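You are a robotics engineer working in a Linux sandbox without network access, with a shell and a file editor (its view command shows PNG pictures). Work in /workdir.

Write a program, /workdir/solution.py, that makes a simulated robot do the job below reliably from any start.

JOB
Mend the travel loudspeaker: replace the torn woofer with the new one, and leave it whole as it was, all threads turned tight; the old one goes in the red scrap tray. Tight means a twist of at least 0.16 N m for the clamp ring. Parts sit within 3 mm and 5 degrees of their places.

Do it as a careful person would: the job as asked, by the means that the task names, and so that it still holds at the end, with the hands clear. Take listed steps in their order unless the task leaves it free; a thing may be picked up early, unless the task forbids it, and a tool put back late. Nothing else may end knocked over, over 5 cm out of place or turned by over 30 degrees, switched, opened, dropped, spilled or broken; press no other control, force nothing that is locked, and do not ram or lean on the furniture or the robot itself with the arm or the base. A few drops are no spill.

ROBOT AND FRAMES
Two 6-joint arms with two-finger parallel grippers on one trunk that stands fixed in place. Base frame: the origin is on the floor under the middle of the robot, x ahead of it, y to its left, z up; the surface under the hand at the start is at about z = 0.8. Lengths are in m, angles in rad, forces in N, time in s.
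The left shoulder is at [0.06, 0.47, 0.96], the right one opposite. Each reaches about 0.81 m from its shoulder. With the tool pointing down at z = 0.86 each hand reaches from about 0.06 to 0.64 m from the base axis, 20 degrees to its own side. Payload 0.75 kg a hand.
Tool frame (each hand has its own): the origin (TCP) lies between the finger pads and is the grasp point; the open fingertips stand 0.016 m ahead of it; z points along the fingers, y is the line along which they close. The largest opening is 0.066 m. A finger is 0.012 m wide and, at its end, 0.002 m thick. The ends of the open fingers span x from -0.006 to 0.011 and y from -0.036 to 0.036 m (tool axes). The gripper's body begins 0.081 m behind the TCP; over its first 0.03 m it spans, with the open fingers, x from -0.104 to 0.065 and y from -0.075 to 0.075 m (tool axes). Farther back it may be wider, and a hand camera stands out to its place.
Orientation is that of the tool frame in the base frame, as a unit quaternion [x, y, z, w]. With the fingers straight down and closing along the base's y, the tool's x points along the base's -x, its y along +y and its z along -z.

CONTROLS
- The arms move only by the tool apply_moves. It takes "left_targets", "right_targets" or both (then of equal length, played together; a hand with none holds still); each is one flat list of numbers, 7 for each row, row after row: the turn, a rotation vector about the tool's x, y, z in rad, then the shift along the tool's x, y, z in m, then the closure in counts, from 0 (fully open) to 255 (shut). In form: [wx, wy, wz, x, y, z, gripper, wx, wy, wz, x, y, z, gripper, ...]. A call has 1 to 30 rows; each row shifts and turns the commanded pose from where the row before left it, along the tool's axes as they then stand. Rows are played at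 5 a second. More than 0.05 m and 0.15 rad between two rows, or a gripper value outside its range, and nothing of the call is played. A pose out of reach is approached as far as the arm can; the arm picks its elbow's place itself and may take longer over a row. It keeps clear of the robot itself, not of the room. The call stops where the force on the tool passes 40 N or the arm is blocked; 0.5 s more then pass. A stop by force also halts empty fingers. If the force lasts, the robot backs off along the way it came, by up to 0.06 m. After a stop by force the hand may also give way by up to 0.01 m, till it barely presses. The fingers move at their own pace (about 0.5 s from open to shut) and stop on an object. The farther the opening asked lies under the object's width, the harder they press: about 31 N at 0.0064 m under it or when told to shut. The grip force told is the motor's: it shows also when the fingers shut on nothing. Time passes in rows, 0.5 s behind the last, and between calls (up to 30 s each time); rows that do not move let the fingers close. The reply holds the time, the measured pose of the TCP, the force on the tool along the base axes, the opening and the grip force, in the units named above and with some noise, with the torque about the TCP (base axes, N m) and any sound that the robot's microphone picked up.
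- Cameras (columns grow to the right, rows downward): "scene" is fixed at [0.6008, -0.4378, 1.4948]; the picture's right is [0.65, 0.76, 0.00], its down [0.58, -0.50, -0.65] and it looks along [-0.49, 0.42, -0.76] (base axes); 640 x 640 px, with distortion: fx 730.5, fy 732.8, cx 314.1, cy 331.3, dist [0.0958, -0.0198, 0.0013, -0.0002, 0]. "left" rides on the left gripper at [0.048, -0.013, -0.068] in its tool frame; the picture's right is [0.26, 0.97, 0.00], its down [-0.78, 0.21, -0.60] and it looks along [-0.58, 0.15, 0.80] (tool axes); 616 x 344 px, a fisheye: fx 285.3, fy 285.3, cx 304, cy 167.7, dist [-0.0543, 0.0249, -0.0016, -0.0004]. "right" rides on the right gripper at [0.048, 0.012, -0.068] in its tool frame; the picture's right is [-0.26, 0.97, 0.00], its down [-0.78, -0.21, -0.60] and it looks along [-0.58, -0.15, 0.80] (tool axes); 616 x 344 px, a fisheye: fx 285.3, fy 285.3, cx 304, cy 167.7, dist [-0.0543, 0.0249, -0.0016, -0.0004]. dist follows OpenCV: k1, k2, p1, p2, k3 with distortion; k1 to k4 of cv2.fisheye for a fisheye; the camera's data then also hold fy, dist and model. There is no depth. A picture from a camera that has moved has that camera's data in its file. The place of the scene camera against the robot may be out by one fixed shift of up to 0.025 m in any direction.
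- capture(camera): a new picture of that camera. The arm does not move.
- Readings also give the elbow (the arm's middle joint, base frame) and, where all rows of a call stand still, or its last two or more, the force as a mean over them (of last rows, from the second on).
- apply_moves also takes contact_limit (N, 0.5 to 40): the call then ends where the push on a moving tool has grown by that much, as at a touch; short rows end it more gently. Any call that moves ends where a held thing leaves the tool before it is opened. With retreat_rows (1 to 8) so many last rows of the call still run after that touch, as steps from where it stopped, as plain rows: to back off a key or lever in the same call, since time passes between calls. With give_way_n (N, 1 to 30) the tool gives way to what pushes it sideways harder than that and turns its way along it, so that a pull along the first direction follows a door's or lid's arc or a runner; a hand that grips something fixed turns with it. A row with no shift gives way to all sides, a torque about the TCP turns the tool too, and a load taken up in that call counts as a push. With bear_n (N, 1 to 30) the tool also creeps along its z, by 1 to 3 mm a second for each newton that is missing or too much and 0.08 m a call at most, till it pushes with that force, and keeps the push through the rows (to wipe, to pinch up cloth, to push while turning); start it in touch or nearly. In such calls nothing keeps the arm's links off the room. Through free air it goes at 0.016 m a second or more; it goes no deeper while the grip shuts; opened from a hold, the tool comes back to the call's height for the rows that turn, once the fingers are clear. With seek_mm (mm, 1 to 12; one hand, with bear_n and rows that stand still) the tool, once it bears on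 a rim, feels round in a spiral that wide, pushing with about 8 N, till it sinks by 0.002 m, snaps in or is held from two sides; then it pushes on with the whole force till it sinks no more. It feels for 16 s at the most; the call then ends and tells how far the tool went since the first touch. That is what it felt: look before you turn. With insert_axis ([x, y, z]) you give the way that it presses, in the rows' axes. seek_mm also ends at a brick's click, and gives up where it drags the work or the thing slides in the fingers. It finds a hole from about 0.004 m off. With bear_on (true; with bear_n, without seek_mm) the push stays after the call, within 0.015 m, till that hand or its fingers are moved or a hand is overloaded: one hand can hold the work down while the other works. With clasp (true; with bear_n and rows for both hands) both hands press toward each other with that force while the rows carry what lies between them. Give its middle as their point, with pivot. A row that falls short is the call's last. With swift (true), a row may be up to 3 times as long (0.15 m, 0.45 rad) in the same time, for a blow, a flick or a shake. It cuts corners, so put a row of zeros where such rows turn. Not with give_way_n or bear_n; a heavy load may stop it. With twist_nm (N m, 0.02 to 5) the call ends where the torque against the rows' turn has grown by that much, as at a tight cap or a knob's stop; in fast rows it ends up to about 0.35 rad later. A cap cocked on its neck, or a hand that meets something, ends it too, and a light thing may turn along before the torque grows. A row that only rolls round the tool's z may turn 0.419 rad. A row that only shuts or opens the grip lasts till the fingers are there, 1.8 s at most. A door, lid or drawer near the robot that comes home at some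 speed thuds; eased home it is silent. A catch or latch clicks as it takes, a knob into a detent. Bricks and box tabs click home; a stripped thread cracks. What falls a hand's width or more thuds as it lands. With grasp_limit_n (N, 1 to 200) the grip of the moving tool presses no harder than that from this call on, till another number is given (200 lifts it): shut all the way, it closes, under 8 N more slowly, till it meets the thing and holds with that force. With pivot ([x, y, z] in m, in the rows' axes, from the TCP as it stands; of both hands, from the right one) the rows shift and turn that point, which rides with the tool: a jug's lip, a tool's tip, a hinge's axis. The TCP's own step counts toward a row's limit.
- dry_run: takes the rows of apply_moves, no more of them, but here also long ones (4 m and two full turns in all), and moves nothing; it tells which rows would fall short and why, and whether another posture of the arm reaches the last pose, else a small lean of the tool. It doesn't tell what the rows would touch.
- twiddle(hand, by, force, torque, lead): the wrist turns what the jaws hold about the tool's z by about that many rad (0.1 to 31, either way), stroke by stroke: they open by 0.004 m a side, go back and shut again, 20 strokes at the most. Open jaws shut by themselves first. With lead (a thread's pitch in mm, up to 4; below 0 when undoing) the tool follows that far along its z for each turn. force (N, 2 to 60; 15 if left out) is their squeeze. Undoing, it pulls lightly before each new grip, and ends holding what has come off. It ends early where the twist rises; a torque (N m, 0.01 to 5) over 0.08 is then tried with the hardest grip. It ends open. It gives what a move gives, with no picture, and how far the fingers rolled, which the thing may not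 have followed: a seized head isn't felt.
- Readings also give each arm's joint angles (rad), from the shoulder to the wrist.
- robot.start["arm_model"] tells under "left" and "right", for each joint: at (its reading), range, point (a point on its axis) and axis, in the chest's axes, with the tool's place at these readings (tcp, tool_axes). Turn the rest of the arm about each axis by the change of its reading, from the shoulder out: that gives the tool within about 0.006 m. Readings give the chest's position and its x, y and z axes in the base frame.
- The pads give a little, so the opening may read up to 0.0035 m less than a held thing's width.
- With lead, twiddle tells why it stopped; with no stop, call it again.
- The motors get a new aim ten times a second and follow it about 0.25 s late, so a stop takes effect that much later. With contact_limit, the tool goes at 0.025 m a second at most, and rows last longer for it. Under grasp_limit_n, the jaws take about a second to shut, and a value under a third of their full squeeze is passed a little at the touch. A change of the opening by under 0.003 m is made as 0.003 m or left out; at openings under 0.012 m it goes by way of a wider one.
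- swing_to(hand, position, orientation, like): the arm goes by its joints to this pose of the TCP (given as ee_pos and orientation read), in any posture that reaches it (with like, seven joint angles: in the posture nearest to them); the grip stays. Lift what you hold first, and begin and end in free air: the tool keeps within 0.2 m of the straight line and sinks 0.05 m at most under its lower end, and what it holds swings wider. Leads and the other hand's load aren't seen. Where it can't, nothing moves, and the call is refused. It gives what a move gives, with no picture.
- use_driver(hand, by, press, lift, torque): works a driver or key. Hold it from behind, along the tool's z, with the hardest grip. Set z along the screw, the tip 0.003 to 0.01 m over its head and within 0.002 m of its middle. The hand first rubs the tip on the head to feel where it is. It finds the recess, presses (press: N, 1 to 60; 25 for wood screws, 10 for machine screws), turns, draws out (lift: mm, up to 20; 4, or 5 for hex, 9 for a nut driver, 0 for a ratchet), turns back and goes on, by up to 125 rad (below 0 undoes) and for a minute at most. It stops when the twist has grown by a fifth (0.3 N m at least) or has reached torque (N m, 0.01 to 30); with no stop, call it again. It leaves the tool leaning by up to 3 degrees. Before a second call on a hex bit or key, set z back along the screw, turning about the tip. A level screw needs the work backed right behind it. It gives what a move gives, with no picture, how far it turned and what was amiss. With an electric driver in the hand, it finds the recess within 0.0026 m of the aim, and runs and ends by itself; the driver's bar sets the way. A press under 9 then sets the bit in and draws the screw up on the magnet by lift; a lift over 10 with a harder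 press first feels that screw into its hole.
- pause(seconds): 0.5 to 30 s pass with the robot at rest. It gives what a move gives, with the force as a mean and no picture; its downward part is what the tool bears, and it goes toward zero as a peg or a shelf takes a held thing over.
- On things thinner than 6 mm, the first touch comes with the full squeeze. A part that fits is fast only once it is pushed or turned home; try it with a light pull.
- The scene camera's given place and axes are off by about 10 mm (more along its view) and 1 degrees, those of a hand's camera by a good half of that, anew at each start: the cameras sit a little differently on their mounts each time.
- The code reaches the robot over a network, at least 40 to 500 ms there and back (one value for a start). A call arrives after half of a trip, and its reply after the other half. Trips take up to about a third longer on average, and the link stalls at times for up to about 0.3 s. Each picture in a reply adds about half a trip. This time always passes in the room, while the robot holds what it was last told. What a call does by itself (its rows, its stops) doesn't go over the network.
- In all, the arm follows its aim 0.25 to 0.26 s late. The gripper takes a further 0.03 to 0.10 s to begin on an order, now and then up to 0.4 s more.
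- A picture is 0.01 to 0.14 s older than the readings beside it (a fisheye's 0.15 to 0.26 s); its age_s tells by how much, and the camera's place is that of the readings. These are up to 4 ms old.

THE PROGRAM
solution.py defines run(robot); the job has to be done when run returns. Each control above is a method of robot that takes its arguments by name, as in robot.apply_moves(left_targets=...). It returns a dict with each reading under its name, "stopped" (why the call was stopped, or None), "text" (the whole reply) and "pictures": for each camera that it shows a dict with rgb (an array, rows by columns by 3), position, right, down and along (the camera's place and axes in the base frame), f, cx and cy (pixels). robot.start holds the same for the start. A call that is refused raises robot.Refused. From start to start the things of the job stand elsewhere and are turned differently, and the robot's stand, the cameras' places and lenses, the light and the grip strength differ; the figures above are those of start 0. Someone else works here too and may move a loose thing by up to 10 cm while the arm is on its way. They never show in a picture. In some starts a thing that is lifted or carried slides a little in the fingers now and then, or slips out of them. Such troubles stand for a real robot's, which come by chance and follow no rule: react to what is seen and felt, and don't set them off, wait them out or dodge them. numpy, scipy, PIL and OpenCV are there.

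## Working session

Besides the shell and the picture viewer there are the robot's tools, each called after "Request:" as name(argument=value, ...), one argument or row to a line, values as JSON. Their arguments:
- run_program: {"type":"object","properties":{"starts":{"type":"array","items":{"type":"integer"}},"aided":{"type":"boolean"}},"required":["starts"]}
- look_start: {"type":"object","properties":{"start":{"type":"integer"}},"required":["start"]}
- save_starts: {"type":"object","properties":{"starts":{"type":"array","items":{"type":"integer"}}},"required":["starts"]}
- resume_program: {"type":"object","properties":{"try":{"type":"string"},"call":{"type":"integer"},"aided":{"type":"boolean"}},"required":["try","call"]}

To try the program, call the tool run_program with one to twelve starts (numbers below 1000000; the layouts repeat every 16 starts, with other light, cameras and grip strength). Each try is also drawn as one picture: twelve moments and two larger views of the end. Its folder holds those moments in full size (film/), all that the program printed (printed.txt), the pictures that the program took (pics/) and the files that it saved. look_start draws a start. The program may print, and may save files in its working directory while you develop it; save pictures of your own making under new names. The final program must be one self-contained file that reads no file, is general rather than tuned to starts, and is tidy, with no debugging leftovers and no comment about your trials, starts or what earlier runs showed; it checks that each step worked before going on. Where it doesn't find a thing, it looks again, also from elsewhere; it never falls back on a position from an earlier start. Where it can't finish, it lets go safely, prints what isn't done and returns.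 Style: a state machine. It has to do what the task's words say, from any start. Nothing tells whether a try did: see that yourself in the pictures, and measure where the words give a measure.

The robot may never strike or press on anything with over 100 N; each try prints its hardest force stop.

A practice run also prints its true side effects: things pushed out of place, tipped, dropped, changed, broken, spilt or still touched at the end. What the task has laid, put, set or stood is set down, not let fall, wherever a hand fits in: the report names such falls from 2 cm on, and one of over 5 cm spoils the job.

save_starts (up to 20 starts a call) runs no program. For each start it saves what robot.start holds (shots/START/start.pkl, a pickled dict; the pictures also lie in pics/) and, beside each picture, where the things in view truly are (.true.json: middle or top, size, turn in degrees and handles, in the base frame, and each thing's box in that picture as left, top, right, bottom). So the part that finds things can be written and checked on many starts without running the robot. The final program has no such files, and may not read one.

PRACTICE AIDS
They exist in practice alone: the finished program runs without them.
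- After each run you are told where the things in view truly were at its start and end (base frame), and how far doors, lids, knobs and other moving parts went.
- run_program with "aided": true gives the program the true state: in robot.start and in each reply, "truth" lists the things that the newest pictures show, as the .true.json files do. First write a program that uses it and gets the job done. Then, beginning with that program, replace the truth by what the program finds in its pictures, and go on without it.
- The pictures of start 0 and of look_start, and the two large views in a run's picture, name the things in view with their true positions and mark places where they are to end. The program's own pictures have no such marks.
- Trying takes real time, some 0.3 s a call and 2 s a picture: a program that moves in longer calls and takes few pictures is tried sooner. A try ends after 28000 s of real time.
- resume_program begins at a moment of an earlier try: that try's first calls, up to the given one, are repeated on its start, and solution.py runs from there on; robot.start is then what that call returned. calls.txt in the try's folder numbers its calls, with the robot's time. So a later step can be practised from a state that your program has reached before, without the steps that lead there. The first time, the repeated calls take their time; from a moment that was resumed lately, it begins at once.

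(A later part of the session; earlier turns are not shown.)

```bash
cd /workdir/dev/src; cat 35_strays.py 50_cell.py
```

```text
# ---------------------------------------------------------------- parts in any pose
# A part is a solid of revolution. Each band of its profile runs on to a corner (radius, depth in mm) and has a look.

WOOFER_BODY = [(20, 0, "black"), (20, 6, "black"), (14, 15, "black"), (13, 15.2, "metal"), (13, 24.8, "metal"), (0, 25, "metal")]
PROFILES = {GRILLE: [(0, 0.2, None), (25, 0, "holes"), (29, 0.2, "metal"), (29, 20.5, "metal"), (27, 20.3, "metal"),
                     (27, 2, "metal"), (0, 1.8, "holes")],
            RING: [(17.2, 0.2, None), (25.5, 0, "orange"), (25.5, 16, "knurl"), (22.4, 15.8, "orange"), (22.4, 3.2, "knurl"),
                   (17.2, 3, "knurl"), (17.2, 0.2, "knurl")],
            NEW: [(0, 0, None), (5.7, 1.7, "black"), (14.25, 1.5, "yellow"), *WOOFER_BODY],
            TORN: [(0, 1.7, None), (15, 1.5, "paper"), *WOOFER_BODY]}
TELLING = {GRILLE: ["holes"], RING: ["orange"], NEW: ["black", "yellow"], TORN: ["black"]}
LEAST_MATCH = {GRILLE: (0.17, -0.3), RING: (0.2, -0.03), NEW: (0.0, -0.03), TORN: (0.0, -0.03)}
LINES = (np.ones((1, 11)), np.ones((11, 1)), np.eye(9), np.eye(9)[::-1])
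BENCH_EDGE = 0.185          # where the bench meets the robot's base
RESTING_TILTS = np.radians([0, 67, 90, 180])
ALL_AXES = np.concatenate([circle(int(32 * np.sin(tilt)) + 1) * np.sin(tilt) + Z * np.cos(tilt) for tilt in np.linspace(0, np.pi, 17)])
MAP_STEP = 0.004
MAP_SHAPE = (140, 260)
MAP = grid(*(np.arange(count) * MAP_STEP for count in MAP_SHAPE), [0.0]) + [0.16, -0.52, TABLE]     # points all over the bench


def evidence(view, look):
    """For each pixel, how far it speaks for (up to 1) or against (down to -1) a surface with that look."""
    brightness = view.smooth.max(0)
    if look in ("orange", "yellow"):
        return 2 * getattr(view, look) - 1
    if look == "knurl":
        return np.maximum(2 * view.orange - 1, view.dull * (1 - view.teal) * (1 - view.red) - 1.1)
    if look == "holes":
        blue = view.colour[..., 2]
        around = np.min([cv2.morphologyEx(blue, cv2.MORPH_CLOSE, line.astype(np.uint8)) for line in LINES], axis=0)
        return 2 * ramp(cv2.blur((around - blue) / (around + 0.1), (11, 11)), 0.012, 0.04) * (1 - view.teal) * (1 - view.red) - 1
    plain = ramp(view.saturation, 0.45, 0.3) * (1 - view.teal)
    if look == "black":
        return 2 * plain * ramp(brightness, 0.75, 0.35) - 1
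    if look == "paper":
        return plain * (1 + 0.6 * ramp(brightness, 0.95, 0.75)) - 1
    return plain * (0.95 + 0.2 * ramp(brightness, 1.0, 0.8)) - 1


def first_band(profile, eyes, rays):
    """The number of the band that each ray meets first, or 0; eyes and rays are in the part's frame, in mm."""
    (ex, ey, ez), (rx, ry, rz) = np.moveaxis(eyes, -1, 0), np.moveaxis(rays, -1, 0)
    flat, cross, aside = rx * rx + ry * ry, ex * rx + ey * ry, ex * ex + ey * ey
    nearest, band = np.full(rx.shape, np.inf), np.zeros(rx.shape, int)
    for index, ((r0, d0, _), (r1, d1, _)) in enumerate(zip(profile, profile[1:]), 1):
        slope = (r1 - r0) / (d0 - d1)
        radius, growth = r0 + slope * (ez + d0), slope * rz
        a, b = flat - growth * growth, cross - radius * growth
        square = b * b - a * (aside - radius * radius)
        root = np.sqrt(np.abs(square))
        for distance in ((-b - root) / a, (-b + root) / a):
            hit = (square > 0) & (distance < nearest) & (abs(ez + distance * rz + (d0 + d1) / 2) < abs(d1 - d0) / 2)
            nearest[hit], band[hit] = distance[hit], index
    return band


def axes_along(up):
    """Axes with this z, and with a level y; for one direction or a stack of them."""
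    side = unit(np.cross(Z, up) + Y * 1e-9)
    return np.stack([np.cross(side, up), side, up], -1)


def extent(part, up):
    """How far the part reaches below and above the middle of its top face, when its axis points along `up`."""
    radii, depths = np.array([corner[:2] for corner in PROFILES[part]]).T * 1e-3
    rise, lean = np.asarray(up)[..., 2:], np.linalg.norm(np.asarray(up)[..., :2], axis=-1, keepdims=True)
    return (radii * lean + depths * rise).max(-1), (radii * lean - depths * rise).max(-1)


def middle_of(part, frame):
    return apply(frame, -Z * part.height / 2)


def upright(frame):
    return tilt_of(frame) < np.radians(12)


def foot_of(part, frame):
    """The height of the part's lowest point."""
    return frame[2, 3] - extent(part, frame[:3, 2])[0]


def on_case(part, frame):
    return foot_of(part, frame) > TABLE + 0.028


def resting(part, point, tilt=0.0):
    """The poses, all round, in which the part rests on the point with that tilt."""
    poses = []
    for heading, signed in grid(HEADINGS, [tilt, -tilt]) if tilt else grid(HEADINGS[::2], [0.0]):
        axes = about_z(heading) @ about_y(signed)
        poses.append(pose(point + axes[:, 2] * [1, 1, 0] * part.height / 2 + Z * extent(part, axes[:, 2])[0], axes))
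    return poses


class Window:
    """A square bundle of a view's rays round a point, with what their pixels say for each look of a part and for edges."""

    def __init__(self, view, part, point, half, count):
        self.part, self.point, self.count, self.pitch = part, point, count, 2 * half / (count - 1)
        self.eye = view.frame[:3, 3]
        self.axes = axes_along(unit(point - self.eye))
        points = apply(pose(point, self.axes), grid(*[np.linspace(-half, half, count)] * 2, [0.0]))
        self.rays, pixels = unit(points - self.eye), view.pixels(points).reshape(count, count, 2)
        blur = 0.45 * self.pitch * view.focal[0] / np.linalg.norm(point - self.eye)
        looks = list(dict.fromkeys(look for _, _, look in PROFILES[part]))
        self.faces = np.array([looks.index(look) for _, _, look in PROFILES[part]])
        votes = [sample(cv2.GaussianBlur(evidence(view, look), (0, 0), blur), pixels) for look in looks[1:]]
        shades = np.log([sample(cv2.GaussianBlur(shade, (0, 0), blur), pixels) + 0.1 for shade in cv2.split(view.colour)])
        steps = [np.tanh(np.linalg.norm(shades - np.roll(shades, -1, axis), axis=0) / 0.5) - 0.35 for axis in (1, 2)]
        self.shown = view.shows(pixels) * sample(view.clear, pixels)
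        self.images = np.r_[np.minimum(votes, 0.4), steps] * self.shown
        size = part.radius / self.pitch
        self.weights = np.r_[np.full(len(votes), 1 / (np.pi * size ** 2)), [1 / (8 * size)] * 2]

    def layers(self, middles, ups):
        """For each pose of the part, where its looks and its edges would show."""
        axes = axes_along(ups)
        eyes = np.einsum("hi,hij->hj", self.eye - middles - ups * self.part.height / 2, axes)[:, None] * 1e3
        faces = self.faces[first_band(PROFILES[self.part], eyes, self.rays @ axes)].reshape(-1, self.count, self.count)
        return np.stack([faces == face for face in range(1, self.faces.max() + 1)]
                        + [faces != np.roll(faces, -1, axis) for axis in (1, 2)], 1)

    def score(self, middles, ups):
        return (self.layers(middles, ups) * self.images).sum((2, 3)) @ self.weights

    def scan(self, middles, ups):
        """Rough scores for many places (columns) with each axis (rows), got by sliding its layers over the window."""
        layers = self.layers(self.point, ups)[..., ::-1, ::-1] * self.weights[:, None, None]
        maps = signal.fftconvolve(layers, self.images[None], "same", axes=(2, 3)).sum(1)
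        cells = (middles - self.point) @ self.axes[:, :2] / self.pitch + self.count // 2
        return np.array([sample(image.T, places) for image, places in zip(maps, cells)])

    def match(self, middle, up):
        """The mean vote for the part's looks, and the vote for its edges that holds on three quarters of its sides."""
        layers = self.layers(middle[None], up[None])[0]
        cells = np.indices(layers.shape[1:]).T - ndimage.center_of_mass(layers[:-2].any(0) + 1e-9)
        sectors = (np.angle(cells @ [1, 1j]).T * 4 / np.pi).round().astype(int) % 8
        votes, weights = layers * self.images, layers * self.shown + 1e-6
        edges, counts = (np.bincount(sectors.ravel(), image[-2:].sum(0).ravel(), 8) for image in (votes, weights))
        return votes[:-2].sum() / weights[:-2].sum(), np.sort((edges - 0.3) / (counts + 3))[2]


def see_upturned(views, point, reach):
    """The pose of the grille lying on its face, from the holes that show inside it; or None."""
    for view in views:
        seen = see_part(view, GRILLE, flat_pose(*point[:2], TABLE + 0.002, 0), reach)
        if seen and upright(seen.frame) and seen.frame[2, 3] < TABLE + GRILLE.height / 2:
            return pose(seen.frame[:3, 3] - Z * 0.002, about_y(np.pi))
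    return None


def locate(views, part, guess, reach, any_tilt=True, edge_slack=0.0):
    """The pose within about `reach` of the guess, resting on what that rests on, that best explains the views; or None."""
    centre = middle_of(part, guess)
    if part is GRILLE and (upturned := see_upturned(views, centre, reach)) is not None:
        return upturned
    low, high = (TABLE + 0.03, TABLE + 0.06) if on_case(part, guess) else (foot_of(part, guess),) * 2

    def rest_height(ups):
        return extent(part, ups)[0] - ups[:, 2] * part.height / 2

    def leaning(ups):
        return 0.2 * np.minimum(abs(np.arccos(ups[:, 2:].clip(-1, 1)) - RESTING_TILTS).min(1), 0.25)

    ups = ALL_AXES if any_tilt else guess[None, :3, 2]
    places = grid(centre[0] + span(reach, 0.002), centre[1] + span(reach, 0.002), np.arange(low, high + 0.001, 0.007))
    places = places[places[:, 0] > min(BENCH_EDGE, centre[0])]
    middles = places + Z * rest_height(ups)[:, None, None]
    scores = np.mean([Window(view, part, centre, 1.3 * part.radius + reach, 49).scan(middles, ups) for view in views], axis=0)
    best = np.argsort(leaning(ups) - scores.max(1))[:30]
    middles, ups = middles[best, scores[best].argmax(1)], ups[best]
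    windows = [Window(view, part, middles[0], 1.3 * part.radius + 0.008, 41) for view in views]
    random = np.random.default_rng(0)
    for stage, scatter in enumerate(0.7 ** np.arange(6)):
        picks = random.integers(len(middles), size=200)
        middles = np.r_[middles, middles[picks] + random.normal(0, 0.002 * scatter, (len(picks), 3))]
        ups = np.r_[ups, unit(ups[picks] + random.normal(0, (0.12 if any_tilt else 0.03) * scatter, (len(picks), 3)))]
        foot = middles[:, 2] - rest_height(ups)
        score = np.mean([window.score(middles, ups) for window in windows], axis=0)
        best = np.argsort(20 * abs(foot - foot.clip(low, high)) + leaning(ups) - score)[:20 - 3 * stage]
        middles, ups = middles[best], ups[best]
    match = np.mean([window.match(middles[0], ups[0]) for window in windows], axis=0) + [0.0, edge_slack]
    return placed(middles[0], axes_along(ups[0]), -Z * part.height / 2) if all(match > LEAST_MATCH[part]) else None


def identify(views, part, guess):
    """The pose of a part that may lie anyhow: from its sharp marks where its top faces up, else from its whole shape."""
    frame = locate(views, part, guess, 0.025)
    rough = guess if frame is None else frame
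    if part is TORN or (part is RING and tilt_of(rough) > 0.7):
        return frame
    starts = [pose(middle_of(part, rough) + Z * part.height / 2)] + [rough] * bool(0.1 < tilt_of(rough) < 0.7)
    for view in views:
        for start in starts:
            seen = see_part(view, part, start, 0.012, 0.003, 6)
            if seen and seen.share > 0.75 and seen.frame[2, 3] > TABLE + part.height - 0.007:
                return seen.frame
    return frame


def likely_places(view, part):
    """Points on the bench at which the view shows a patch of the part's size and look."""
    points = MAP + Z * 0.015
    pixels = view.pixels(points)
    image = cv2.GaussianBlur(np.max([evidence(view, look) for look in TELLING[part]], axis=0), (0, 0), 1.0)
    shown = (view.shows(pixels) * sample(view.clear, pixels)).reshape(MAP_SHAPE)
    plan, size = sample(image, pixels).reshape(MAP_SHAPE) * shown, part.radius / MAP_STEP
    inner, outer = (ndimage.gaussian_filter(plan, width) / (ndimage.gaussian_filter(shown, width) + 0.05)
                    for width in (0.7 * size, 2 * size))
    patch = (inner - outer) * shown
    return points[((patch == ndimage.maximum_filter(patch, int(2 * size))) & (patch > 0.25)).ravel()]


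# ---------------------------------------------------------------- what is known of the arms and the bench

ERROR_SPREAD = np.r_[np.radians([2.5, 1.0, 1.5, 3.5, 3.5, 3.0]), 0.004, 0.004, 0.003]
ROBOT_BASE = Solid(None, pose(), (BENCH_EDGE, 0.65), 0.0, TABLE + 0.035)


class Place(Enum):
    CASE = "seated in the speaker"
    BENCH = "on the bench, or loose on the speaker"
    TRAY = "in the tray"
    HAND = "in a hand"
    UNKNOWN = "out of sight"


class Cell:
    """Where the things are, and one Kalman filter over both arms' reading errors and the case's place."""

    def __init__(self, robot):
        self.robot = robot
        self.left, self.right = self.hands = [Hand(self, name) for name in ("left", "right")]
        self.left.other, self.right.other = self.right, self.left
        self.case = None
        self.doubt = np.diag(np.r_[ERROR_SPREAD, ERROR_SPREAD, 0.02, 0.02, 0.05] ** 2)
        self.where = dict.fromkeys((SPEAKER, NEW, TRAY), Place.UNKNOWN) | dict.fromkeys((GRILLE, RING, TORN), Place.CASE)
        self.frames = {}
        self.handled = {RING}
        self.bare = np.zeros(len(MAP), bool)

    def case_may_have_moved(self, distance):
        self.doubt[18:, 18:] += np.diag([distance, distance, distance * 8]) ** 2

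    def learn(self, arm, seen):
        """Take in a sighting of the case; returns the case's pose as that arm now places it."""
        in_tool = inverse(arm.tool()) @ seen.frame
        first = 9 * self.hands.index(arm)
        rows = np.zeros((6, 21))
        rows[:, first:first + 6] = -arm.chain.jacobian(arm.q + arm.error[:6], seen.frame[:3, 3])
        rows[:3, first + 6:first + 9] = -np.eye(3)
        rows[[0, 1, 5], [18, 19, 20]] = 1
        noise = seen.covariance + np.diag(spread(0.0005, 0.0005, 0.2, 0.25) ** 2)
        self.doubt[first:first + 9, first:first + 9] += np.diag((0.03 * ERROR_SPREAD) ** 2)
        miss = gap(seen.frame, self.case)
        if miss @ np.linalg.solve(rows @ self.doubt @ rows.T + noise, miss) > 30:
            self.case_may_have_moved(0.1)
        total = rows @ self.doubt @ rows.T + noise
        if miss @ np.linalg.solve(total, miss) < 40:
            gain = self.doubt @ rows.T @ np.linalg.inv(total)
            change = gain @ miss
            self.doubt = self.doubt - gain @ rows @ self.doubt
            self.left.error, self.right.error = self.left.error + change[:9], self.right.error + change[9:18]
            self.case = nudge(self.case, np.array([*change[18:20], 0, 0, 0, change[20]]))
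        return arm.tool() @ in_tool

    def case_outline(self, screens=()):
        return case_outline(self.outermost(), screens)

    def measure_case(self, view, reach, screens=()):
        """The best sighting of the case at its known place, else within about `reach`, else anywhere in the view."""
        outline = self.case_outline(screens)
        known = fit_outline(view, self.case, outline, spread(0.004, 0.003, 1.0, 3))
        searched = search_case(view, outline, self.case, reach, min(reach, 0.024), 8 * reach)
        fits = [known, fit_outline(view, searched, outline, spread(0.01, 0.25 * reach, 90 * reach, 6))]
        if not any(fit and fit.share > 0.55 for fit in fits):
            fits.append(find_case(view, outline))
        fits = [fit for fit in fits if fit and fit.share > 0.4 and fit.support >= (20 if fit is known else 50)]
        seen = max(fits, key=lambda fit: fit.support * (1.25 if fit is known else 1), default=None)
        grille = seen and self.untouched(GRILLE) and see_grille(view, seen.frame @ pose(Z * GRILLE.seat), 0.012)
        if grille:
            foot = grille.frame @ pose(-Z * GRILLE.seat)
            foot = foot @ flat_pose(0, 0, 0, yaw_of(inverse(foot) @ seen.frame))
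            tilt = np.degrees(np.sqrt(grille.covariance[3, 3] + grille.covariance[4, 4]))
            firm = fit_outline(view, foot, outline, spread(0.0003, 0.0003, tilt, 3), (3.5, 2.5))
            if firm and firm.support > 0.8 * seen.support:
                return firm
        return seen if seen and np.linalg.eigvalsh(seen.covariance[:3, :3]).max() < 0.0025 ** 2 else None

    def sight_case(self, arm, view, reach=0.012, screens=()):
        """The case's pose as measured in this view, whose own pose is brought up to date; or None."""
        seen = self.measure_case(view, reach, screens)
        if seen is None:
            return None
        neck = self.learn(arm, seen) @ pose(Z * NECK.seat)
        view.frame = arm.tool() @ arm.mount
        arm.sightings += 1
        return levelled(neck) @ pose(-Z * NECK.seat)

    def scene(self):
        """A view from the scene camera, set right by the case where that shows in it."""
        view = View(self.robot.capture(camera="scene")["pictures"]["scene"])
        seen = find_case(view, self.case_outline()) if self.where[SPEAKER] is Place.BENCH else None
        if seen and np.linalg.norm(gap(self.case, seen.frame)[:3]) < 0.06:
            view.frame = shifted(view.frame, gap(self.case, seen.frame)[:3])
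        return view

    def lose(self, part):
        self.where[part] = Place.UNKNOWN
        raise Trouble(f"the {part.name} is not where it was")

    def untouched(self, part):
        """Whether the part still sits in the case exactly as it was found."""
        return self.where[part] is Place.CASE and part not in self.handled

    def outermost(self):
        """The part that covers the others in the case."""
        return next((part for part in (GRILLE, RING, TORN, NEW) if self.where[part] is Place.CASE), NECK)

    def seat(self, part):
        return self.case @ pose(Z * part.seat)

    def frame_of(self, part):
        """Where the part was last known to be, or None."""
        if part is SPEAKER:
            return self.case
        return self.seat(part) if part is NECK or self.where[part] is Place.CASE else self.frames.get(part)

    def note(self, part, frame):
        """Keep in mind that the part lies there, out of its seat."""
        if part is SPEAKER:
            self.where[part], self.case = Place.BENCH, flat_pose(*frame[:2, 3], TABLE, yaw_of(frame))
            self.case_may_have_moved(0.02)
            return
        self.where[part] = Place.BENCH
        if part is TRAY:
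            frame = flat_pose(*frame[:2, 3], TABLE + TRAY.height, yaw_of(frame))
        elif not on_case(part, frame):
            frame = self.grounded(part, levelled(frame) if upright(frame) else frame)
            if self.in_tray(middle_of(part, frame)):
                self.where[part] = Place.TRAY
        self.frames[part] = frame

    def grounded(self, part, frame):
        """The pose, raised or lowered so that the part rests on the bench or on the tray's floor."""
        return shifted(frame, Z * (TABLE + TRAY_FLOOR * self.in_tray(middle_of(part, frame)) - foot_of(part, frame)))

    def astray(self, part):
        """Whether the part has fallen over, or lies loose on the speaker."""
        return (part in PROFILES and self.where[part] in (Place.BENCH, Place.TRAY)
                and (not upright(self.frames[part]) or on_case(part, self.frames[part])))

    def taken(self, point, part):
        """Whether some other part is known to lie at the point."""
        return any(apart(point, self.frames[other][:3, 3]) < 0.025 for other in (GRILLE, RING, TORN, NEW)
                   if other is not part and self.where[other] in (Place.BENCH, Place.TRAY))

    def spot(self, view, part):
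        """A sighting of the part standing anywhere on the bench, or None."""
        return next((seen for seen in spot_part(view, part, TABLE + part.height)
                     if (seen.support >= 100 if part is TRAY else not self.taken(seen.frame[:3, 3], part))), None)

    def clues(self, view, part):
        """Rough poses at which the view seems to show a part that may have fallen, those nearest its last place first."""
        if part is not TORN and (seen := self.spot(view, part)):
            yield self.grounded(part, levelled(seen.frame))
        starts = [self.grounded(part, pose(point)) for point in likely_places(view, part)]
        starts.append(self.case @ pose(X * 0.06 + Z * (CASE_TOP + part.height)))
        if part.seat > self.outermost().seat:
            starts.append(shifted(self.seat(part), Z * 0.005))
        starts = [start for start in starts if view.shows(view.pixels(start[:3, 3]), 5)
                  and ROBOT_BASE.distance(start[:3, 3]) > 0 and not self.taken(start[:3, 3], part)]
        for start in sorted(starts, key=lambda start: apart(start[:3, 3], self.frames.get(part, self.case)[:3, 3]))[:5]:
            frame = locate([view], part, start, 0.025)
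            if frame is not None and not self.taken(frame[:3, 3], part):
                yield start

    def notice(self, view):
        """Bring the places of the tray and the new woofer up to date, where they stand in this view."""
        for part in (TRAY, NEW):
            if self.where[part] in (Place.BENCH, Place.UNKNOWN) and part not in self.handled:
                if seen := self.spot(view, part):
                    self.note(part, seen.frame)

    def in_tray(self, point):
        return TRAY in self.frames and abs(apply(inverse(self.frames[TRAY]), point)[:2]).max() < TRAY.radius

    def solids(self, without=()):
        found = [ROBOT_BASE]
        if self.case is not None:
            outer = self.outermost()
            half = (np.diff(CASE_ENDS)[0] / 2 - CASE_CORNER, CASE_HALF_WIDTH - CASE_CORNER)
            found += [Solid(SPEAKER, self.case @ pose(CASE_MIDDLE), half, CASE_CORNER, TABLE + CASE_TOP + 0.002),
                      Solid(NECK, self.case, (0, 0), outer.radius, TABLE + outer.seat + THREAD_LENGTH * (outer is RING))]
        for part, frame in self.frames.items():
            if part is TRAY and self.where[part] is Place.BENCH:
                found += [Solid(TRAY, frame @ flat_pose(0, 0, 0, side) @ pose(X * 0.048), (0, 0.048), 0.002, frame[2, 3])
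                          for side in np.arange(4) * np.pi / 2]
            elif self.where[part] in (Place.BENCH, Place.TRAY):
                top = frame[2, 3] + extent(part, frame[:3, 2])[1]
                found.append(Solid(part, pose(middle_of(part, frame)), (0, 0), part.radius + 0.004 * self.astray(part), top))
        return [solid for solid in found if solid.owner not in without]

    def obstacles(self, part, frame):
        """What a hand has to keep clear of, when it holds the part there."""
        if apart(frame[:3, 3], self.case[:3, 3]) < 0.02:
            return self.solids([part, SPEAKER, NECK])
        return self.solids([part, SPEAKER] if on_case(part, frame) else [part])

    def map_bench(self, view):
        """Mark as bare bench what looks bright and colourless in this view."""
        pixels = view.pixels(MAP)
        sight = MAP - view.frame[:3, 3]
        near = view.shows(pixels) & (np.linalg.norm(sight, axis=1) < 3 * view.frame[2, 3] - 3 * TABLE)
        self.bare |= near & (sample(view.smooth.min(0) * view.neutral, pixels) > 0.72)

    def bare_radius(self, bare):
        """For each place of the map, how far the bench is bare all round it."""
        bare = ndimage.binary_closing(bare.reshape(MAP_SHAPE))
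        return ndimage.distance_transform_edt(bare).ravel() * MAP_STEP

    def near_edge(self):
        """How far ahead of the robot the bench was seen to begin."""
        return max(np.percentile(MAP[self.bare, 0], 1) if self.bare.any() else 0.0, BENCH_EDGE + 0.015)

    def free_spots(self, part, hands):
        """Places where the part can be set down for these hands, the handiest first."""
        room = np.min([solid.distance(MAP) for solid in self.solids([part])], axis=0) - part.radius
        bare = self.bare_radius(self.bare) - part.radius
        cost = apart(MAP, self.case[:3, 3]) + 3 * np.maximum(0.035 - room, 0) + 3 * np.maximum(0.02 - bare, 0)
        cost += 3 * np.maximum(self.near_edge() + 0.05 + part.radius - MAP[:, 0], 0)
        for hand in hands:
            cost += 2 * np.maximum(hand.stretch(MAP) - 0.53, 0)
        cost[(room < 0.015) | (bare < 0.004)] = np.inf
        while np.isfinite(cost.min()):
            spot = MAP[cost.argmin()]
            cost[apart(MAP, spot) < 0.02] = np.inf
            if not self.in_tray(spot):
                yield spot
```

```bash
cd /workdir/dev/src; cat 20_vision.py
```

```text
# ---------------------------------------------------------------- pictures

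class View:
    """One picture, with the pose of its camera."""

    def __init__(self, picture, frame=None):
        self.rgb = np.asarray(picture["rgb"], np.float32)
        self.focal = np.array([picture["f"], picture.get("fy", picture["f"])])
        self.centre = np.array([picture["cx"], picture["cy"]])
        self.dist = np.array(picture.get("dist", np.zeros(5)), float)
        self.fisheye = picture.get("model") == "fisheye"
        if frame is None:
            u, _, v = np.linalg.svd(np.array([picture["right"], picture["down"], picture["along"]]).T)
            frame = pose(picture["position"], u @ v)
        self.frame = frame
        self.clear = np.ones(self.rgb.shape[:2], np.float32)    # 0 where the camera's own hand is in the way

    def pixels(self, points):
        local = (points - self.frame[:3, 3]) @ self.frame[:3, :3]
        k, flat = self.dist, local[..., :2]
        if self.fisheye:
            radius = np.hypot(flat[..., 0], flat[..., 1]) + 1e-12
            angle = np.minimum(np.arctan2(radius, local[..., 2]), 1.6)
            a2 = angle * angle
            plane = flat * (angle * (1 + a2 * (k[0] + a2 * (k[1] + a2 * (k[2] + a2 * k[3])))) / radius)[..., None]
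        else:
            a, b = np.moveaxis(np.clip(flat / np.maximum(local[..., 2:], 1e-3), -1, 1), -1, 0)
            r2 = a * a + b * b
            scale = 1 + r2 * (k[0] + r2 * (k[1] + r2 * k[4]))
            plane = np.stack([a * scale + 2 * k[2] * a * b + k[3] * (r2 + 2 * a * a),
                              b * scale + k[2] * (r2 + 2 * b * b) + 2 * k[3] * a * b], -1)
        return plane * self.focal + self.centre

    def rays(self, pixels):
        plane = (np.asarray(pixels, float) - self.centre) / self.focal
        bent = np.linalg.norm(plane, axis=-1, keepdims=True) + 1e-12
        true, k = bent, self.dist
        for _ in range(8):
            t2 = true * true
            tail = k[2] + t2 * k[3] if self.fisheye else k[4]
            true = bent / (1 + t2 * (k[0] + t2 * (k[1] + t2 * tail)))
        angle = true if self.fisheye else np.arctan(true)
        return np.concatenate([plane / bent * np.sin(angle), np.cos(angle)], -1) @ self.frame[:3, :3].T

    def on_level(self, pixels, height):
        """Where the pixels' rays meet the level plane at that height."""
        rays = self.rays(pixels)
        return self.frame[:3, 3] + rays * (height - self.frame[2, 3]) / np.minimum(rays[..., 2:], -1e-3)

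    def shows(self, pixels, margin=3):
        rows, columns = self.rgb.shape[:2]
        u, v = pixels[..., 0], pixels[..., 1]
        inside = (u > margin) & (v > margin) & (u < columns - 1 - margin) & (v < rows - 1 - margin)
        return inside & (np.hypot(u - self.centre[0], v - self.centre[1]) < 295) if self.fisheye else inside

    @cached_property
    def colour(self):
        """The picture with its colour cast taken out, scaled so that the bench top is about 1."""
        pixels = self.rgb[::3, ::3].reshape(-1, 3)
        pale = pixels[np.ptp(pixels, axis=1) < 0.25 * pixels.max(1)]
        level = np.percentile(pale.mean(1), 88)
        unclipped = pale[(pale.mean(1) > 0.7 * level) & (pale.max(1) < 250)]
        cast = np.median(unclipped / unclipped.mean(1, keepdims=True), axis=0) if len(unclipped) > 50 else 1.0
        return (self.rgb / (cast * max(level, 110.0))).astype(np.float32)

    @cached_property
    def grey(self):
        return self.colour.mean(2)

    @cached_property
    def smooth(self):
        return np.moveaxis(cv2.GaussianBlur(self.colour, (0, 0), 0.9), -1, 0)

    @cached_property
    def teal(self):
        r, g, b = self.smooth
        top = np.maximum(g, b) + 0.05
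        return ramp((np.minimum(g, b) - r) / top, 0.12, 0.24) * ramp((b - g) / top, 0.3, 0.2)

    @cached_property
    def pale(self):
        return (1 - self.teal) * ramp(self.smooth[0], 0.2, 0.4)

    def warm(self, low, high):
        """Where the hue lies between low and high, on a scale from red (0) to yellow (1)."""
        r, g, b = self.smooth
        hue = (g - b) / np.maximum(r - b, 0.02)
        return ramp((r - b) / (r + 0.06), 0.2, 0.36) * ramp(hue, low - 0.05, low + 0.05) * ramp(hue, high + 0.05, high - 0.05)

    @cached_property
    def red(self):
        return self.warm(-0.3, 0.2)

    @cached_property
    def orange(self):
        return self.warm(0.25, 0.69)

    @cached_property
    def yellow(self):
        return self.warm(0.66, 1.1)

    @cached_property
    def glare(self):
        """Where the red is overexposed, which makes orange look yellow."""
        return cv2.dilate((self.rgb[..., 0] > 250).astype(np.float32), np.ones((5, 5)))

    @cached_property
    def saturation(self):
        return np.ptp(self.smooth, axis=0) / (self.smooth.max(0) + 0.08)

    @cached_property
    def neutral(self):
        return ramp(self.saturation, 0.26, 0.16)

    @cached_property
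    def dull(self):
        return ramp(self.smooth.max(0), 0.7, 0.5)

    @cached_property
    def dark(self):
        return self.neutral * ramp(self.smooth.mean(0), 0.55, 0.35)

    @cached_property
    def warmth(self):
        return self.colour[..., 0] - self.colour[..., 2]


def ramp(value, zero, one):
    return np.clip((value - zero) / (one - zero), 0, 1)


def sample(image, pixels, order=1):
    return ndimage.map_coordinates(image, [pixels[..., 1], pixels[..., 0]], order=order, cval=0.0)


def grid(*axes):
    return np.stack(np.meshgrid(*axes, indexing="ij"), -1).reshape(-1, len(axes))


def span(half, step):
    count = int(np.ceil(half / step - 1e-9))
    return np.arange(-count, count + 1) * step


def spread(xy, z, tilt, yaw):
    """Standard deviations of a pose, from metres and degrees."""
    return np.r_[xy, xy, z, np.radians([tilt, tilt, yaw])]


# ---------------------------------------------------------------- fitting outlines to edges

@dataclass
class Contour:
    """Points on an edge of a thing. Along `outward` the image `rise` steps up;
    the images `inner` and `outer` tell where the two sides look right."""
    points: np.ndarray
    along: np.ndarray
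    outward: np.ndarray
    rise: np.ndarray
    inner: np.ndarray
    outer: np.ndarray
    blind: np.ndarray = None    # where what lies beside the edge excuses its absence
    weight: float = 1.0


@dataclass
class Sighting:
    frame: np.ndarray
    covariance: np.ndarray
    support: int
    share: float


def edge_matches(view, frame, contour, reach):
    """The contour points that find their edge, with the edge's normals, pixels and weights; and how many should have."""
    points = apply(frame, contour.points)
    pixels = view.pixels(points)
    along = unit(view.pixels(points + contour.along @ frame[:3, :3].T * 1e-4) - pixels)
    normal = along[:, ::-1] * [1, -1]
    outward = view.pixels(points + contour.outward @ frame[:3, :3].T * 1e-4) - pixels
    normal *= np.sign((normal * outward).sum(1, keepdims=True))
    offsets = span(reach + 1, 0.25)
    line = pixels[:, None] + normal[:, None] * offsets[:, None]
    profile = sum(sample(contour.rise, line + along[:, None] * side) for side in (-1, 0, 1)) / 3
    step, offsets, line = profile[:, 8:] - profile[:, :-8], offsets[4:-4], line[:, 4:-4]
    score = step * view.shows(line, 4) * (1 - 0.3 * (offsets / reach) ** 2)
    score *= sample(contour.inner, line - normal[:, None] * 2.5) * sample(contour.outer, line + normal[:, None] * 2.5)
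    best, rows = score.argmax(1), np.arange(len(points))
    peak = np.clip(step - 0.6 * step[rows, best, None], 0, None) * (abs(offsets - offsets[best, None]) < 1.8)
    offset = (peak * offsets).sum(1) / (peak.sum(1) + 1e-9)
    found = (score[rows, best] > 0.05) & (abs(offset) < reach - 0.6)
    expected = view.shows(pixels, 5)
    if contour.blind is not None:
        expected &= found | (sample(contour.blind, pixels + normal * 3) < 0.7)
    edge = pixels + normal * offset[:, None]
    return points[found], normal[found], edge[found], np.full(found.sum(), contour.weight), expected.sum()


def adjust(view, frame, prior, deviation, points, normals, pixels, weights, cutoff, bleed=0.19):
    """Robust Gauss-Newton steps that bring the points onto their pixels, along the normals.
    Bright bleeds into dark by about `bleed` pixels; how much exactly is fitted too."""
    local, extra = apply(inverse(frame), points), 0.0
    firmness = np.r_[deviation, bleed + 1e-6] ** -2.0
    for _ in range(4):
        points = apply(frame, local)
        seen = view.pixels(points)
        miss = ((pixels - seen) * normals).sum(1) + bleed - extra
        slope = np.stack([((view.pixels(points + axis * 1e-5) - seen) * normals).sum(1) / 1e-5
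                          for axis in (X, Y, Z)], 1)
        rows = np.c_[slope, np.cross(points - frame[:3, 3], slope), np.ones(len(points))]
        weight = weights * np.clip(1 - (miss / cutoff) ** 2, 0, None) ** 2 / max(0.7, cutoff / 3) ** 2
        covariance = np.linalg.inv(rows.T @ (rows * weight[:, None]) + np.diag(firmness))
        step = covariance @ (rows.T @ (weight * miss) + np.r_[gap(prior, frame), -extra] * firmness)
        frame, extra = nudge(frame, step[:6]), extra + step[6]
    return frame, covariance[:6, :6], miss


def fit_outline(view, start, outline, deviation, reaches=(7, 5, 3.5, 2.5, 2.5)):
    """Fit the pose of a thing whose visible contours are given by outline(view, frame)."""
    frame = start
    for reach in reaches:
        matches = [edge_matches(view, frame, contour, reach) for contour in outline(view, frame)]
        points, normals, pixels, weights = (np.concatenate([match[i] for match in matches]) for i in range(4))
        if len(points) < 12:
            return None
        cutoff = max(1.4, 1.4 * (reach - 1.5))
        frame, covariance, miss = adjust(view, frame, start, deviation, points, normals, pixels, weights, cutoff)
    support = int((abs(miss) < 1.1).sum())
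    return Sighting(frame, covariance, support, support / max(1, sum(match[4] for match in matches)))


def search_outline(view, frames, outline, shifts, width):
    """The best of the frames, each tried at all shifts, by how right both sides of the contours look."""
    best = (-1.0, None)
    for frame in frames:
        score = 0.0
        for contour in outline(view, frame):
            points, outward = contour.points[::3], contour.outward[::3] * width
            inner, outer = (view.pixels(apply(frame, points + side * outward) + shifts[:, None]) for side in (-1, 1))
            score = score + (sample(contour.inner, inner, 0) * sample(contour.outer, outer, 0)).sum(1)
        if score.max() > best[0]:
            best = (score.max(), shifted(frame, shifts[score.argmax()]))
    return best[1]


def behind(eye, points, frame, radius, low, high):
    """Which points a cylinder on the frame's z axis hides from the eye."""
    back = inverse(frame)
    points, eye = apply(back, points), apply(back, eye)
    ray = eye - points
    rise = np.where(abs(ray[:, 2]) < 1e-6, 1e-6, ray[:, 2])
    ends = np.sort(np.clip([(low - points[:, 2]) / rise, (high - points[:, 2]) / rise], 0, 1), axis=0)
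    nearest = np.clip(-(points[:, :2] * ray[:, :2]).sum(1) / ((ray[:, :2] ** 2).sum(1) + 1e-12), *ends)
    return (ends[1] > ends[0]) & (np.linalg.norm(points[:, :2] + nearest[:, None] * ray[:, :2], axis=1) < radius)


# ---------------------------------------------------------------- the hand camera against its fingers

# Straight edges of a finger (x, distance outward from the pad's face, z): tip, inner edge, outer ridge.
FINGER_EDGES = np.array([[[8.43, 0.01, 16.04], [-1.17, -0.14, 15.74]],
                         [[-1.15, -0.13, 16.0], [-19.76, 5.13, -35.08]],
                         [[8.48, 1.83, 16.04], [16.75, 19.78, -24.93]]]) * 1e-3
FINGER_SAMPLES = (np.linspace(0.2, 0.8, 9), np.linspace(0.04, 0.85, 30), np.linspace(0.08, 0.8, 24))
FINGER_OUTWARD = (Z, -X - Y, X + Y)


def finger_outline(opening):
    points, along, outward = [], [], []
    for mirror in ([1, 1, 1], [1, -1, 1]):
        for edge, shares, normal in zip(FINGER_EDGES, FINGER_SAMPLES, FINGER_OUTWARD):
            first, last = (edge + Y * opening / 2) * mirror
            points.append(first + shares[:, None] * (last - first))
            along.append(np.tile(unit(last - first), (len(shares), 1)))
            outward.append(np.tile(unit(normal * mirror), (len(shares), 1)))
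    points, along, outward = map(np.concatenate, (points, along, outward))
    return lambda view, frame: [Contour(points, along, outward, view.grey,
                                        ramp(view.grey, 0.42, 0.25), ramp(view.grey, 0.25, 0.5))]


def mask_fingers(view, tool, opening):
    for mirror in ([1, 1, 1], [1, -1, 1]):
        tips, roots = np.moveaxis(view.pixels(apply(tool, (FINGER_EDGES[1:] + Y * opening / 2) * mirror)), 1, 0)
        hull = cv2.convexHull(np.r_[tips, roots, 4 * roots - 3 * tips].astype(np.int32))
        cv2.fillConvexPoly(view.clear, hull, 0)
    view.clear = cv2.erode(view.clear, np.ones((5, 5)))


def find_mount(pictures, nominal, opening):
    """The camera's pose in the tool frame, from the black fingers against changing backgrounds."""
    view = View(pictures[0], nominal)
    view.grey = np.max([View(picture, nominal).grey for picture in pictures], axis=0)
    outline = finger_outline(opening)
    tool = search_outline(view, [pose()], outline, grid(*[span(0.022, 0.0015)] * 3), 0.0015)
    tool = search_outline(view, [tool], outline, grid(*[span(0.002, 0.0005)] * 3), 0.0008)
    seen = fit_outline(view, tool, outline, spread(0.01, 0.01, 0.6, 0.6))
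    return inverse(seen.frame) @ nominal if seen and seen.share > 0.7 else None
```

```bash
cd /workdir/dev/src; sed -n 1,340p 70_repair.py
```

```text
# ---------------------------------------------------------------- planning

UPRIGHT_REACH = 0.568       # from the shoulder, with the fingers straight down
LEANING_REACH = 0.71
NEAREST_WORK = 0.25         # clear of the robot's trunk and of the bench's edge
LABEL_SPOTS = [np.array([x, 0.004, CASE_TOP]) for x in (0.043, 0.053)]


def plan_move(cell, part, source, targets):
    """The easiest stance for taking the part from which it can be brought to one of the targets, or None."""
    plans = []
    for hand in cell.hands:
        for lean in LEANS if upright(source) else FULL_LEANS:
            for take in hand.grasps(part, source, [lean])[:8]:
                give = hand.placing(part, held_frame(take.tool, source), targets, take.q)
                if give:
                    take.cost += give.cost
                    plans.append(take)
    return easiest(plans)


def can_be_righted(cell, part, frame):
    """Whether a hand has room to take the part, lying like that, with a full lean toward its top."""
    grasps = (grasp for hand in cell.hands for grasp in hand.grasps(part, frame, FULL_LEANS[-2:]) if grasp.room > 0.012)
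    return upright(frame) or any(-grasp.tool[:3, 2] @ frame[:3, 2] > np.cos(tilt_of(frame) - 0.7) for grasp in grasps)


def plan_drag(cell, part):
    """A stance round a fallen part, and a shift straight over the bench that brings it into the open; or None."""
    frame, solids = cell.frames[part], cell.solids([part])
    start, shares = middle_of(part, frame) * [1, 1, 0] + Z * TABLE, np.linspace(0, 1, 5)[1:, None]
    pinches = by_ease(pinch for hand in cell.hands for pinch in hand.pinches(part, frame))[:10]
    shifts = [spot - start for spot in cell.free_spots(part, [pinch.hand for pinch in pinches[:1]])
              if 0.02 < apart(start, spot) < 0.09]
    for shift in sorted(shifts, key=lambda shift: not can_be_righted(cell, part, shifted(frame, shift))):
        if min(solid.distance(start + shares * shift).min() for solid in solids) > part.radius - 0.004:
            for pinch in pinches:
                if all(pinch.hand.stance(shifted(pinch.tool, way), solids, 2 * part.radius) for way in shares * shift):
                    return pinch, shift
    return None


def scrap_poses(tray, source):
    """Poses of the torn woofer on the tray's floor: upright, or tilted as it is at the source."""
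    floor = apply(tray, Z * (TRAY_FLOOR - TRAY.height))
    return resting(TORN, floor) + ([] if upright(source) else resting(TORN, floor, tilt_of(source)))


def plan_pull(cell):
    """Stances for one hand round the grille and the other on the label, and the spot on the label."""
    plans = []
    for puller in cell.hands:
        grips = puller.grasps(GRILLE, cell.seat(GRILLE), FULL_LEANS)
        for spot in LABEL_SPOTS:
            holds = puller.other.presses(apply(cell.case, spot), FULL_LEANS, cell.solids([SPEAKER]))
            for grip in grips if holds else ():
                gaps = ball_gap(grip.balls, np.array([hold.balls for hold in holds]))
                costs = [0.5 * hold.cost for hold in holds] + 60 * np.maximum(0.022 - gaps, 0) + 20 * spot[0]
                if gaps[costs.argmin()] > 0.012:
                    plans.append((grip.cost + costs.min(), grip, holds[costs.argmin()], spot))
    return min(plans, key=lambda plan: plan[0])[1:] if plans else None


def overreach(cell, places):
    """By how much the arms would fall short of their work, were the case's axis at each of these places."""
    short = np.min([hand.stretch(places) for hand in cell.hands], axis=0) - UPRIGHT_REACH
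    short = np.maximum(short, NEAREST_WORK - places[..., 0])
    if cell.untouched(GRILLE):
        label = places + cell.case[:3, :3] @ LABEL_SPOTS[0]
        both = [np.maximum(hand.stretch(places), hand.other.stretch(label)) for hand in cell.hands]
        short = np.maximum(short, np.min(both, axis=0) - LEANING_REACH)
    return short


def plan_slide(cell, spare):
    """The least shift of the case over bare bench that brings it within reach."""
    shifts = grid(span(0.1, MAP_STEP), span(0.1, MAP_STEP), [0.0])
    shifts = shifts[overreach(cell, cell.case[:3, 3] + shifts) < -spare]
    rim = apply(cell.case, rounded_rim(*CASE_ENDS, CASE_HALF_WIDTH, CASE_CORNER)[0][::4])
    room = np.min([solid.distance(rim + shifts[:, None]) for solid in cell.solids([SPEAKER, NECK])], axis=(0, 2))
    return shifts[(np.linalg.norm(shifts, axis=1) + 5 * np.maximum(0.015 - room, 0)).argmin()]


# ---------------------------------------------------------------- the job

CASE_PRESS = 22.0           # N, with which one hand holds the case down while the other pulls the grille
ROCKING = np.r_[[0 * Z], np.repeat(circle(8) * 0.8, 2, axis=0), [0 * Z]]    # N m; a straight pull jams the grille
STROKE = 2.8                # the wrist rolls this far to either side in a stroke
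RING_THREAD = 6.6 * np.pi   # the ring is free after this much of a turn
RING_TWIST = 0.18           # N m, beyond the friction of the wrist
RELEASE_HEIGHT = 0.009
SWEEPS = {0.28: grid([0.3, 0.5], [-0.3, -0.1, 0.1, 0.3], [TABLE]),       # where to look, from how far
          0.17: grid([0.26, 0.38, 0.5], span(0.36, 0.12), [TABLE])}


@dataclass
class Play:
    """How far a thing may be from its place: below, above and aside (m), and its tilt and turn (degrees)."""
    below: float
    above: float
    aside: float
    tilt: float
    turn: float = 360

    def allows(self, miss):
        return (-self.below < miss[2, 3] < self.above and np.hypot(*miss[:2, 3]) < self.aside
                and tilt_of(miss) < np.radians(self.tilt) and abs(yaw_of(miss)) < np.radians(self.turn))


SEATED = {GRILLE: Play(0.002, 0.012, 0.003, 8), RING: Play(0.002, THREAD_LENGTH + 0.002, 0.002, 5),
          TORN: Play(0.006, 0.006, 0.005, 12), NEW: Play(0.004, 0.004, 0.003, 7)}
ON_NECK = Play(0.006, 0.012, 0.006, 12)
RING_TIGHT = Play(0.002, 0.003, 0.002, 5)
GRILLE_SNAPPED = Play(0.0015, 0.001, 0.002, 3)
GRILLE_HOME = Play(0.0015, 0.0006, 0.002, 3)
STILL = Play(0.01, 0.01, 0.003, 5, 2)
AT_HOME = Play(0.01, 0.01, 0.03, 5, 22)
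PATIENCE = 16               # for one state; a pass counts as 1, a failure as 3


class State(Enum):
    SEARCH = "find a thing"
    CALIBRATE = "calibrate the arms"
    PUT_DOWN = "set down what a hand holds"
    STAND_UP = "stand a fallen part on the bench"
    SLIDE = "slide the speaker within reach"
    PULL_GRILLE = "pull the grille off"
    UNSCREW = "unscrew the clamp ring"
    SCRAP = "put the torn woofer in the scrap tray"
    INSERT = "put the new woofer in"
    SEAT_RING = "set the clamp ring on its thread"
    TIGHTEN = "turn the clamp ring tight"
    FIT_GRILLE = "set the grille on"
    PRESS_GRILLE = "press the grille home"
    SLIDE_BACK = "slide the speaker back"
    CHECK = "check the work"


class Repair:
    """The state machine. Each state does one step and checks it; the next state follows from where the things are."""

    def __init__(self, robot):
        self.robot = robot
        self.cell = Cell(robot)
        self.hands = self.cell.hands
        self.seated = set()         # the parts that were seen to sit right in the case
        self.fastened = set()       # those of them that were then turned tight or pressed home
        self.checked = False
        self.failed = None          # the state that failed last
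        self.home = None            # where the case stood at first
        self.stood = None           # where it stood while the ring was last known to be tight
        self.spare = 0.0            # how far inside the arms' reach the case has to stand
        self.threaded = RING_THREAD
        self.ring_press = 10.0      # N; keeps the case from turning with the ring

    def due(self):
        """The states that are still to be gone through, in their order."""
        cell, where = self.cell, self.cell.where
        self.seated = seated = {part for part in self.seated if where[part] is Place.CASE}
        self.fastened = fastened = self.fastened & seated
        found = where[SPEAKER] is not Place.UNKNOWN
        rules = [(State.PUT_DOWN, any(hand.part for hand in self.hands)),
                 (State.SEARCH, not found),
                 (State.CALIBRATE, self.home is None),
                 (State.SEARCH, Place.UNKNOWN in where.values()),
                 (State.STAND_UP, any(map(cell.astray, (GRILLE, RING, NEW)))),
                 (State.SLIDE, found and GRILLE not in fastened and overreach(cell, cell.case[:3, 3]) > 0.008 - self.spare),
                 (State.PULL_GRILLE, where[GRILLE] is Place.CASE and not (RING in fastened and GRILLE in seated)),
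                 (State.UNSCREW, where[RING] is Place.CASE and not {NEW, RING} <= seated),
                 (State.SCRAP, where[TORN] is not Place.TRAY),
                 (State.INSERT, NEW not in seated),
                 (State.SEAT_RING, RING not in seated),
                 (State.TIGHTEN, RING not in fastened),
                 (State.FIT_GRILLE, GRILLE not in seated),
                 (State.PRESS_GRILLE, GRILLE not in fastened),
                 (State.SLIDE_BACK, self.home is not None and not AT_HOME.allows(inverse(self.home) @ cell.case)),
                 (State.CHECK, not self.checked)]
        return list(dict.fromkeys(state for state, is_due in rules if is_due))

    def run(self):
        effort = Counter()
        for hand in self.hands:
            hand.relax()
        while (due := self.due()) and effort[due[0]] < PATIENCE:
            effort[due[0]] += 1 if self.step(due[0]) else 3
        if due:
            self.give_up()
            print("Not done: " + "; ".join(state.value for state in due) + ".")
        else:
            print("The loudspeaker is mended.")

    def step(self, state):
        if self.attempt(getattr(self, state.name.lower()), state.value):
            return True
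        for hand in self.hands:
            hand.shunned.append(hand.q)
        self.recover()
        if state is self.failed:    # twice running, so the speaker may stand elsewhere than is thought
            self.cell.where[SPEAKER] = Place.UNKNOWN
        self.failed = state
        return False

    @staticmethod
    def attempt(action, purpose="draw back"):
        """Whether the action works. A refused call, or a picture that no sense can be made of, fails it like any trouble."""
        try:
            action()
            return True
        except Exception as trouble:
            print(f"{purpose}: {trouble}")
            return False

    def recover(self):
        """Bring both hands clear, keeping only what they carry."""
        for hand in self.hands:
            self.attempt(hand.draw_back)
        if self.hands[0].gap_to_other([self.hands[0].q]) < 0.05:
            self.attempt(min(self.hands, key=lambda hand: hand.opening + bool(hand.part)).park)
        for hand in self.hands:
            if not hand.part:
                self.attempt(lambda: hand.set_opening(WIDEST))
        self.cell.case_may_have_moved(0.01)

    def give_up(self):
        for hand in self.hands:
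            if hand.part:
                self.attempt(hand.put_down_here)
        for hand in self.hands:
            self.attempt(hand.park)

    def nearest(self, point):
        return min(self.hands, key=lambda hand: hand.stretch(point))

    # ------------------------------------------------ finding things

    def search_views(self, part):
        last = self.cell.frame_of(part)
        if last is None:
            yield self.cell.scene()
        elif self.nearest(last[:3, 3]).go_to_view(last[:3, 3], 0.24):
            yield self.nearest(last[:3, 3]).look()
        for hand in self.hands:
            hand.park()
        yield self.cell.scene()
        for distance, points in SWEEPS.items():
            for point in points if last is None else points[apart(points, last[:3, 3]).argsort()]:
                if self.nearest(point).go_to_view(point, distance):
                    yield self.nearest(point).look()

    def search(self):
        cell = self.cell
        part = next(part for part, place in cell.where.items() if place is Place.UNKNOWN)
        for view in self.search_views(part):
            if part in cell.handled:
                for clue in cell.clues(view, part):
                    frame = self.nearest(clue[:3, 3]).inspect(part, clue)
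                    if frame is not None:
                        self.judge(part, inverse(cell.seat(part)) @ frame)
                        return
            elif seen := find_case(view, cell.case_outline()) if part is SPEAKER else cell.spot(view, part):
                cell.note(part, seen.frame)
                return
        if part is NEW:
            cell.handled.add(NEW)       # it may have fallen over
        raise Trouble(f"the {part.name} is nowhere to be seen")

    def judge(self, part, miss):
        """Keep in mind where the part is, given its pose against its seat.
        A ring or grille that is askew on the neck may have caught there, so it has to come off the way it did at first."""
        right = SEATED[part].allows(miss)
        self.seated = self.seated | {part} if right else self.seated - {part}
        if right or (part in (RING, GRILLE) and ON_NECK.allows(miss)):
            self.cell.where[part] = Place.CASE
        else:
            self.cell.note(part, self.cell.seat(part) @ miss)

    def calibrate(self):
        """Each hand finds its camera's place from its fingers, and its reading errors from views of the case."""
        cell = self.cell
        for hand in self.hands:
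            pictures, postures = [self.robot.start["pictures"][hand.name]], []
            for distance in (0.22, 0.19, 0.17, 0.2, 0.24, 0.18):
                if not hand.go_to_view(apply(cell.case, CASE_MIDDLE + Z * CASE_TOP), distance, postures):
                    break
                postures.append(hand.q.copy())
                pictures.append(hand.picture())
                mount = find_mount(pictures, hand.stated_mount, hand.opening)
                if mount is not None:
                    hand.mount = mount
                    view = View(pictures[-1], hand.tool() @ hand.mount)
                    if cell.sight_case(hand, view, 0.02 if hand.sightings else 0.045) is None:
                        cell.lose(SPEAKER)
                    cell.map_bench(view)
                    cell.notice(view)
                if hand.sightings >= 3:
                    break
        if not all(hand.sightings for hand in self.hands):
            raise Trouble("a hand has not seen both its fingers and the case")
        self.home = cell.case

    # ------------------------------------------------ moving things

    def put_down(self):
        for hand in self.hands:
            if hand.part:
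                hand.other.park()
                hand.put_down([hand])

    def stand_up(self):
        """A part that can't be righted as it lies takes more passes: it is first laid on its edge, or on open bench."""
        cell = self.cell
        part = next(filter(cell.astray, (GRILLE, RING, NEW)))
        source = cell.frames[part]
        for tilt in (0.0, ON_EDGE, tilt_of(source)):
            for spot in islice(cell.free_spots(part, [self.nearest(source[:3, 3])]), 8):
                if stance := plan_move(cell, part, source, resting(part, spot, tilt)):
                    stance.hand.pick(part, stance)
                    stance.hand.put_down([stance.hand], lambda poses: [each for each in poses if can_be_righted(cell, part, each)])
                    cell.where[part] = Place.UNKNOWN
                    return
        self.drag_clear(part)

    def drag_clear(self, part):
        """Draw a part that lies too near something out into the open, in a light grip."""
        plan = plan_drag(self.cell, part)
        if plan is None:
            raise Trouble(f"no hand can take the {part.name} as it lies")
        stance, shift = plan
        hand = stance.hand
        hand.other.park()
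        frame = hand.reach_for(part, stance, pinch_pose)
        self.cell.frames[part], self.cell.where[part] = shifted(frame, shift), Place.UNKNOWN
        hand.set_opening(0.0, force=4)
        hand.move(shifted(hand.tool(), shift), 0.005, rest=1)
        hand.loosen()
        hand.rise()

    def fetch(self, part, targets):
```

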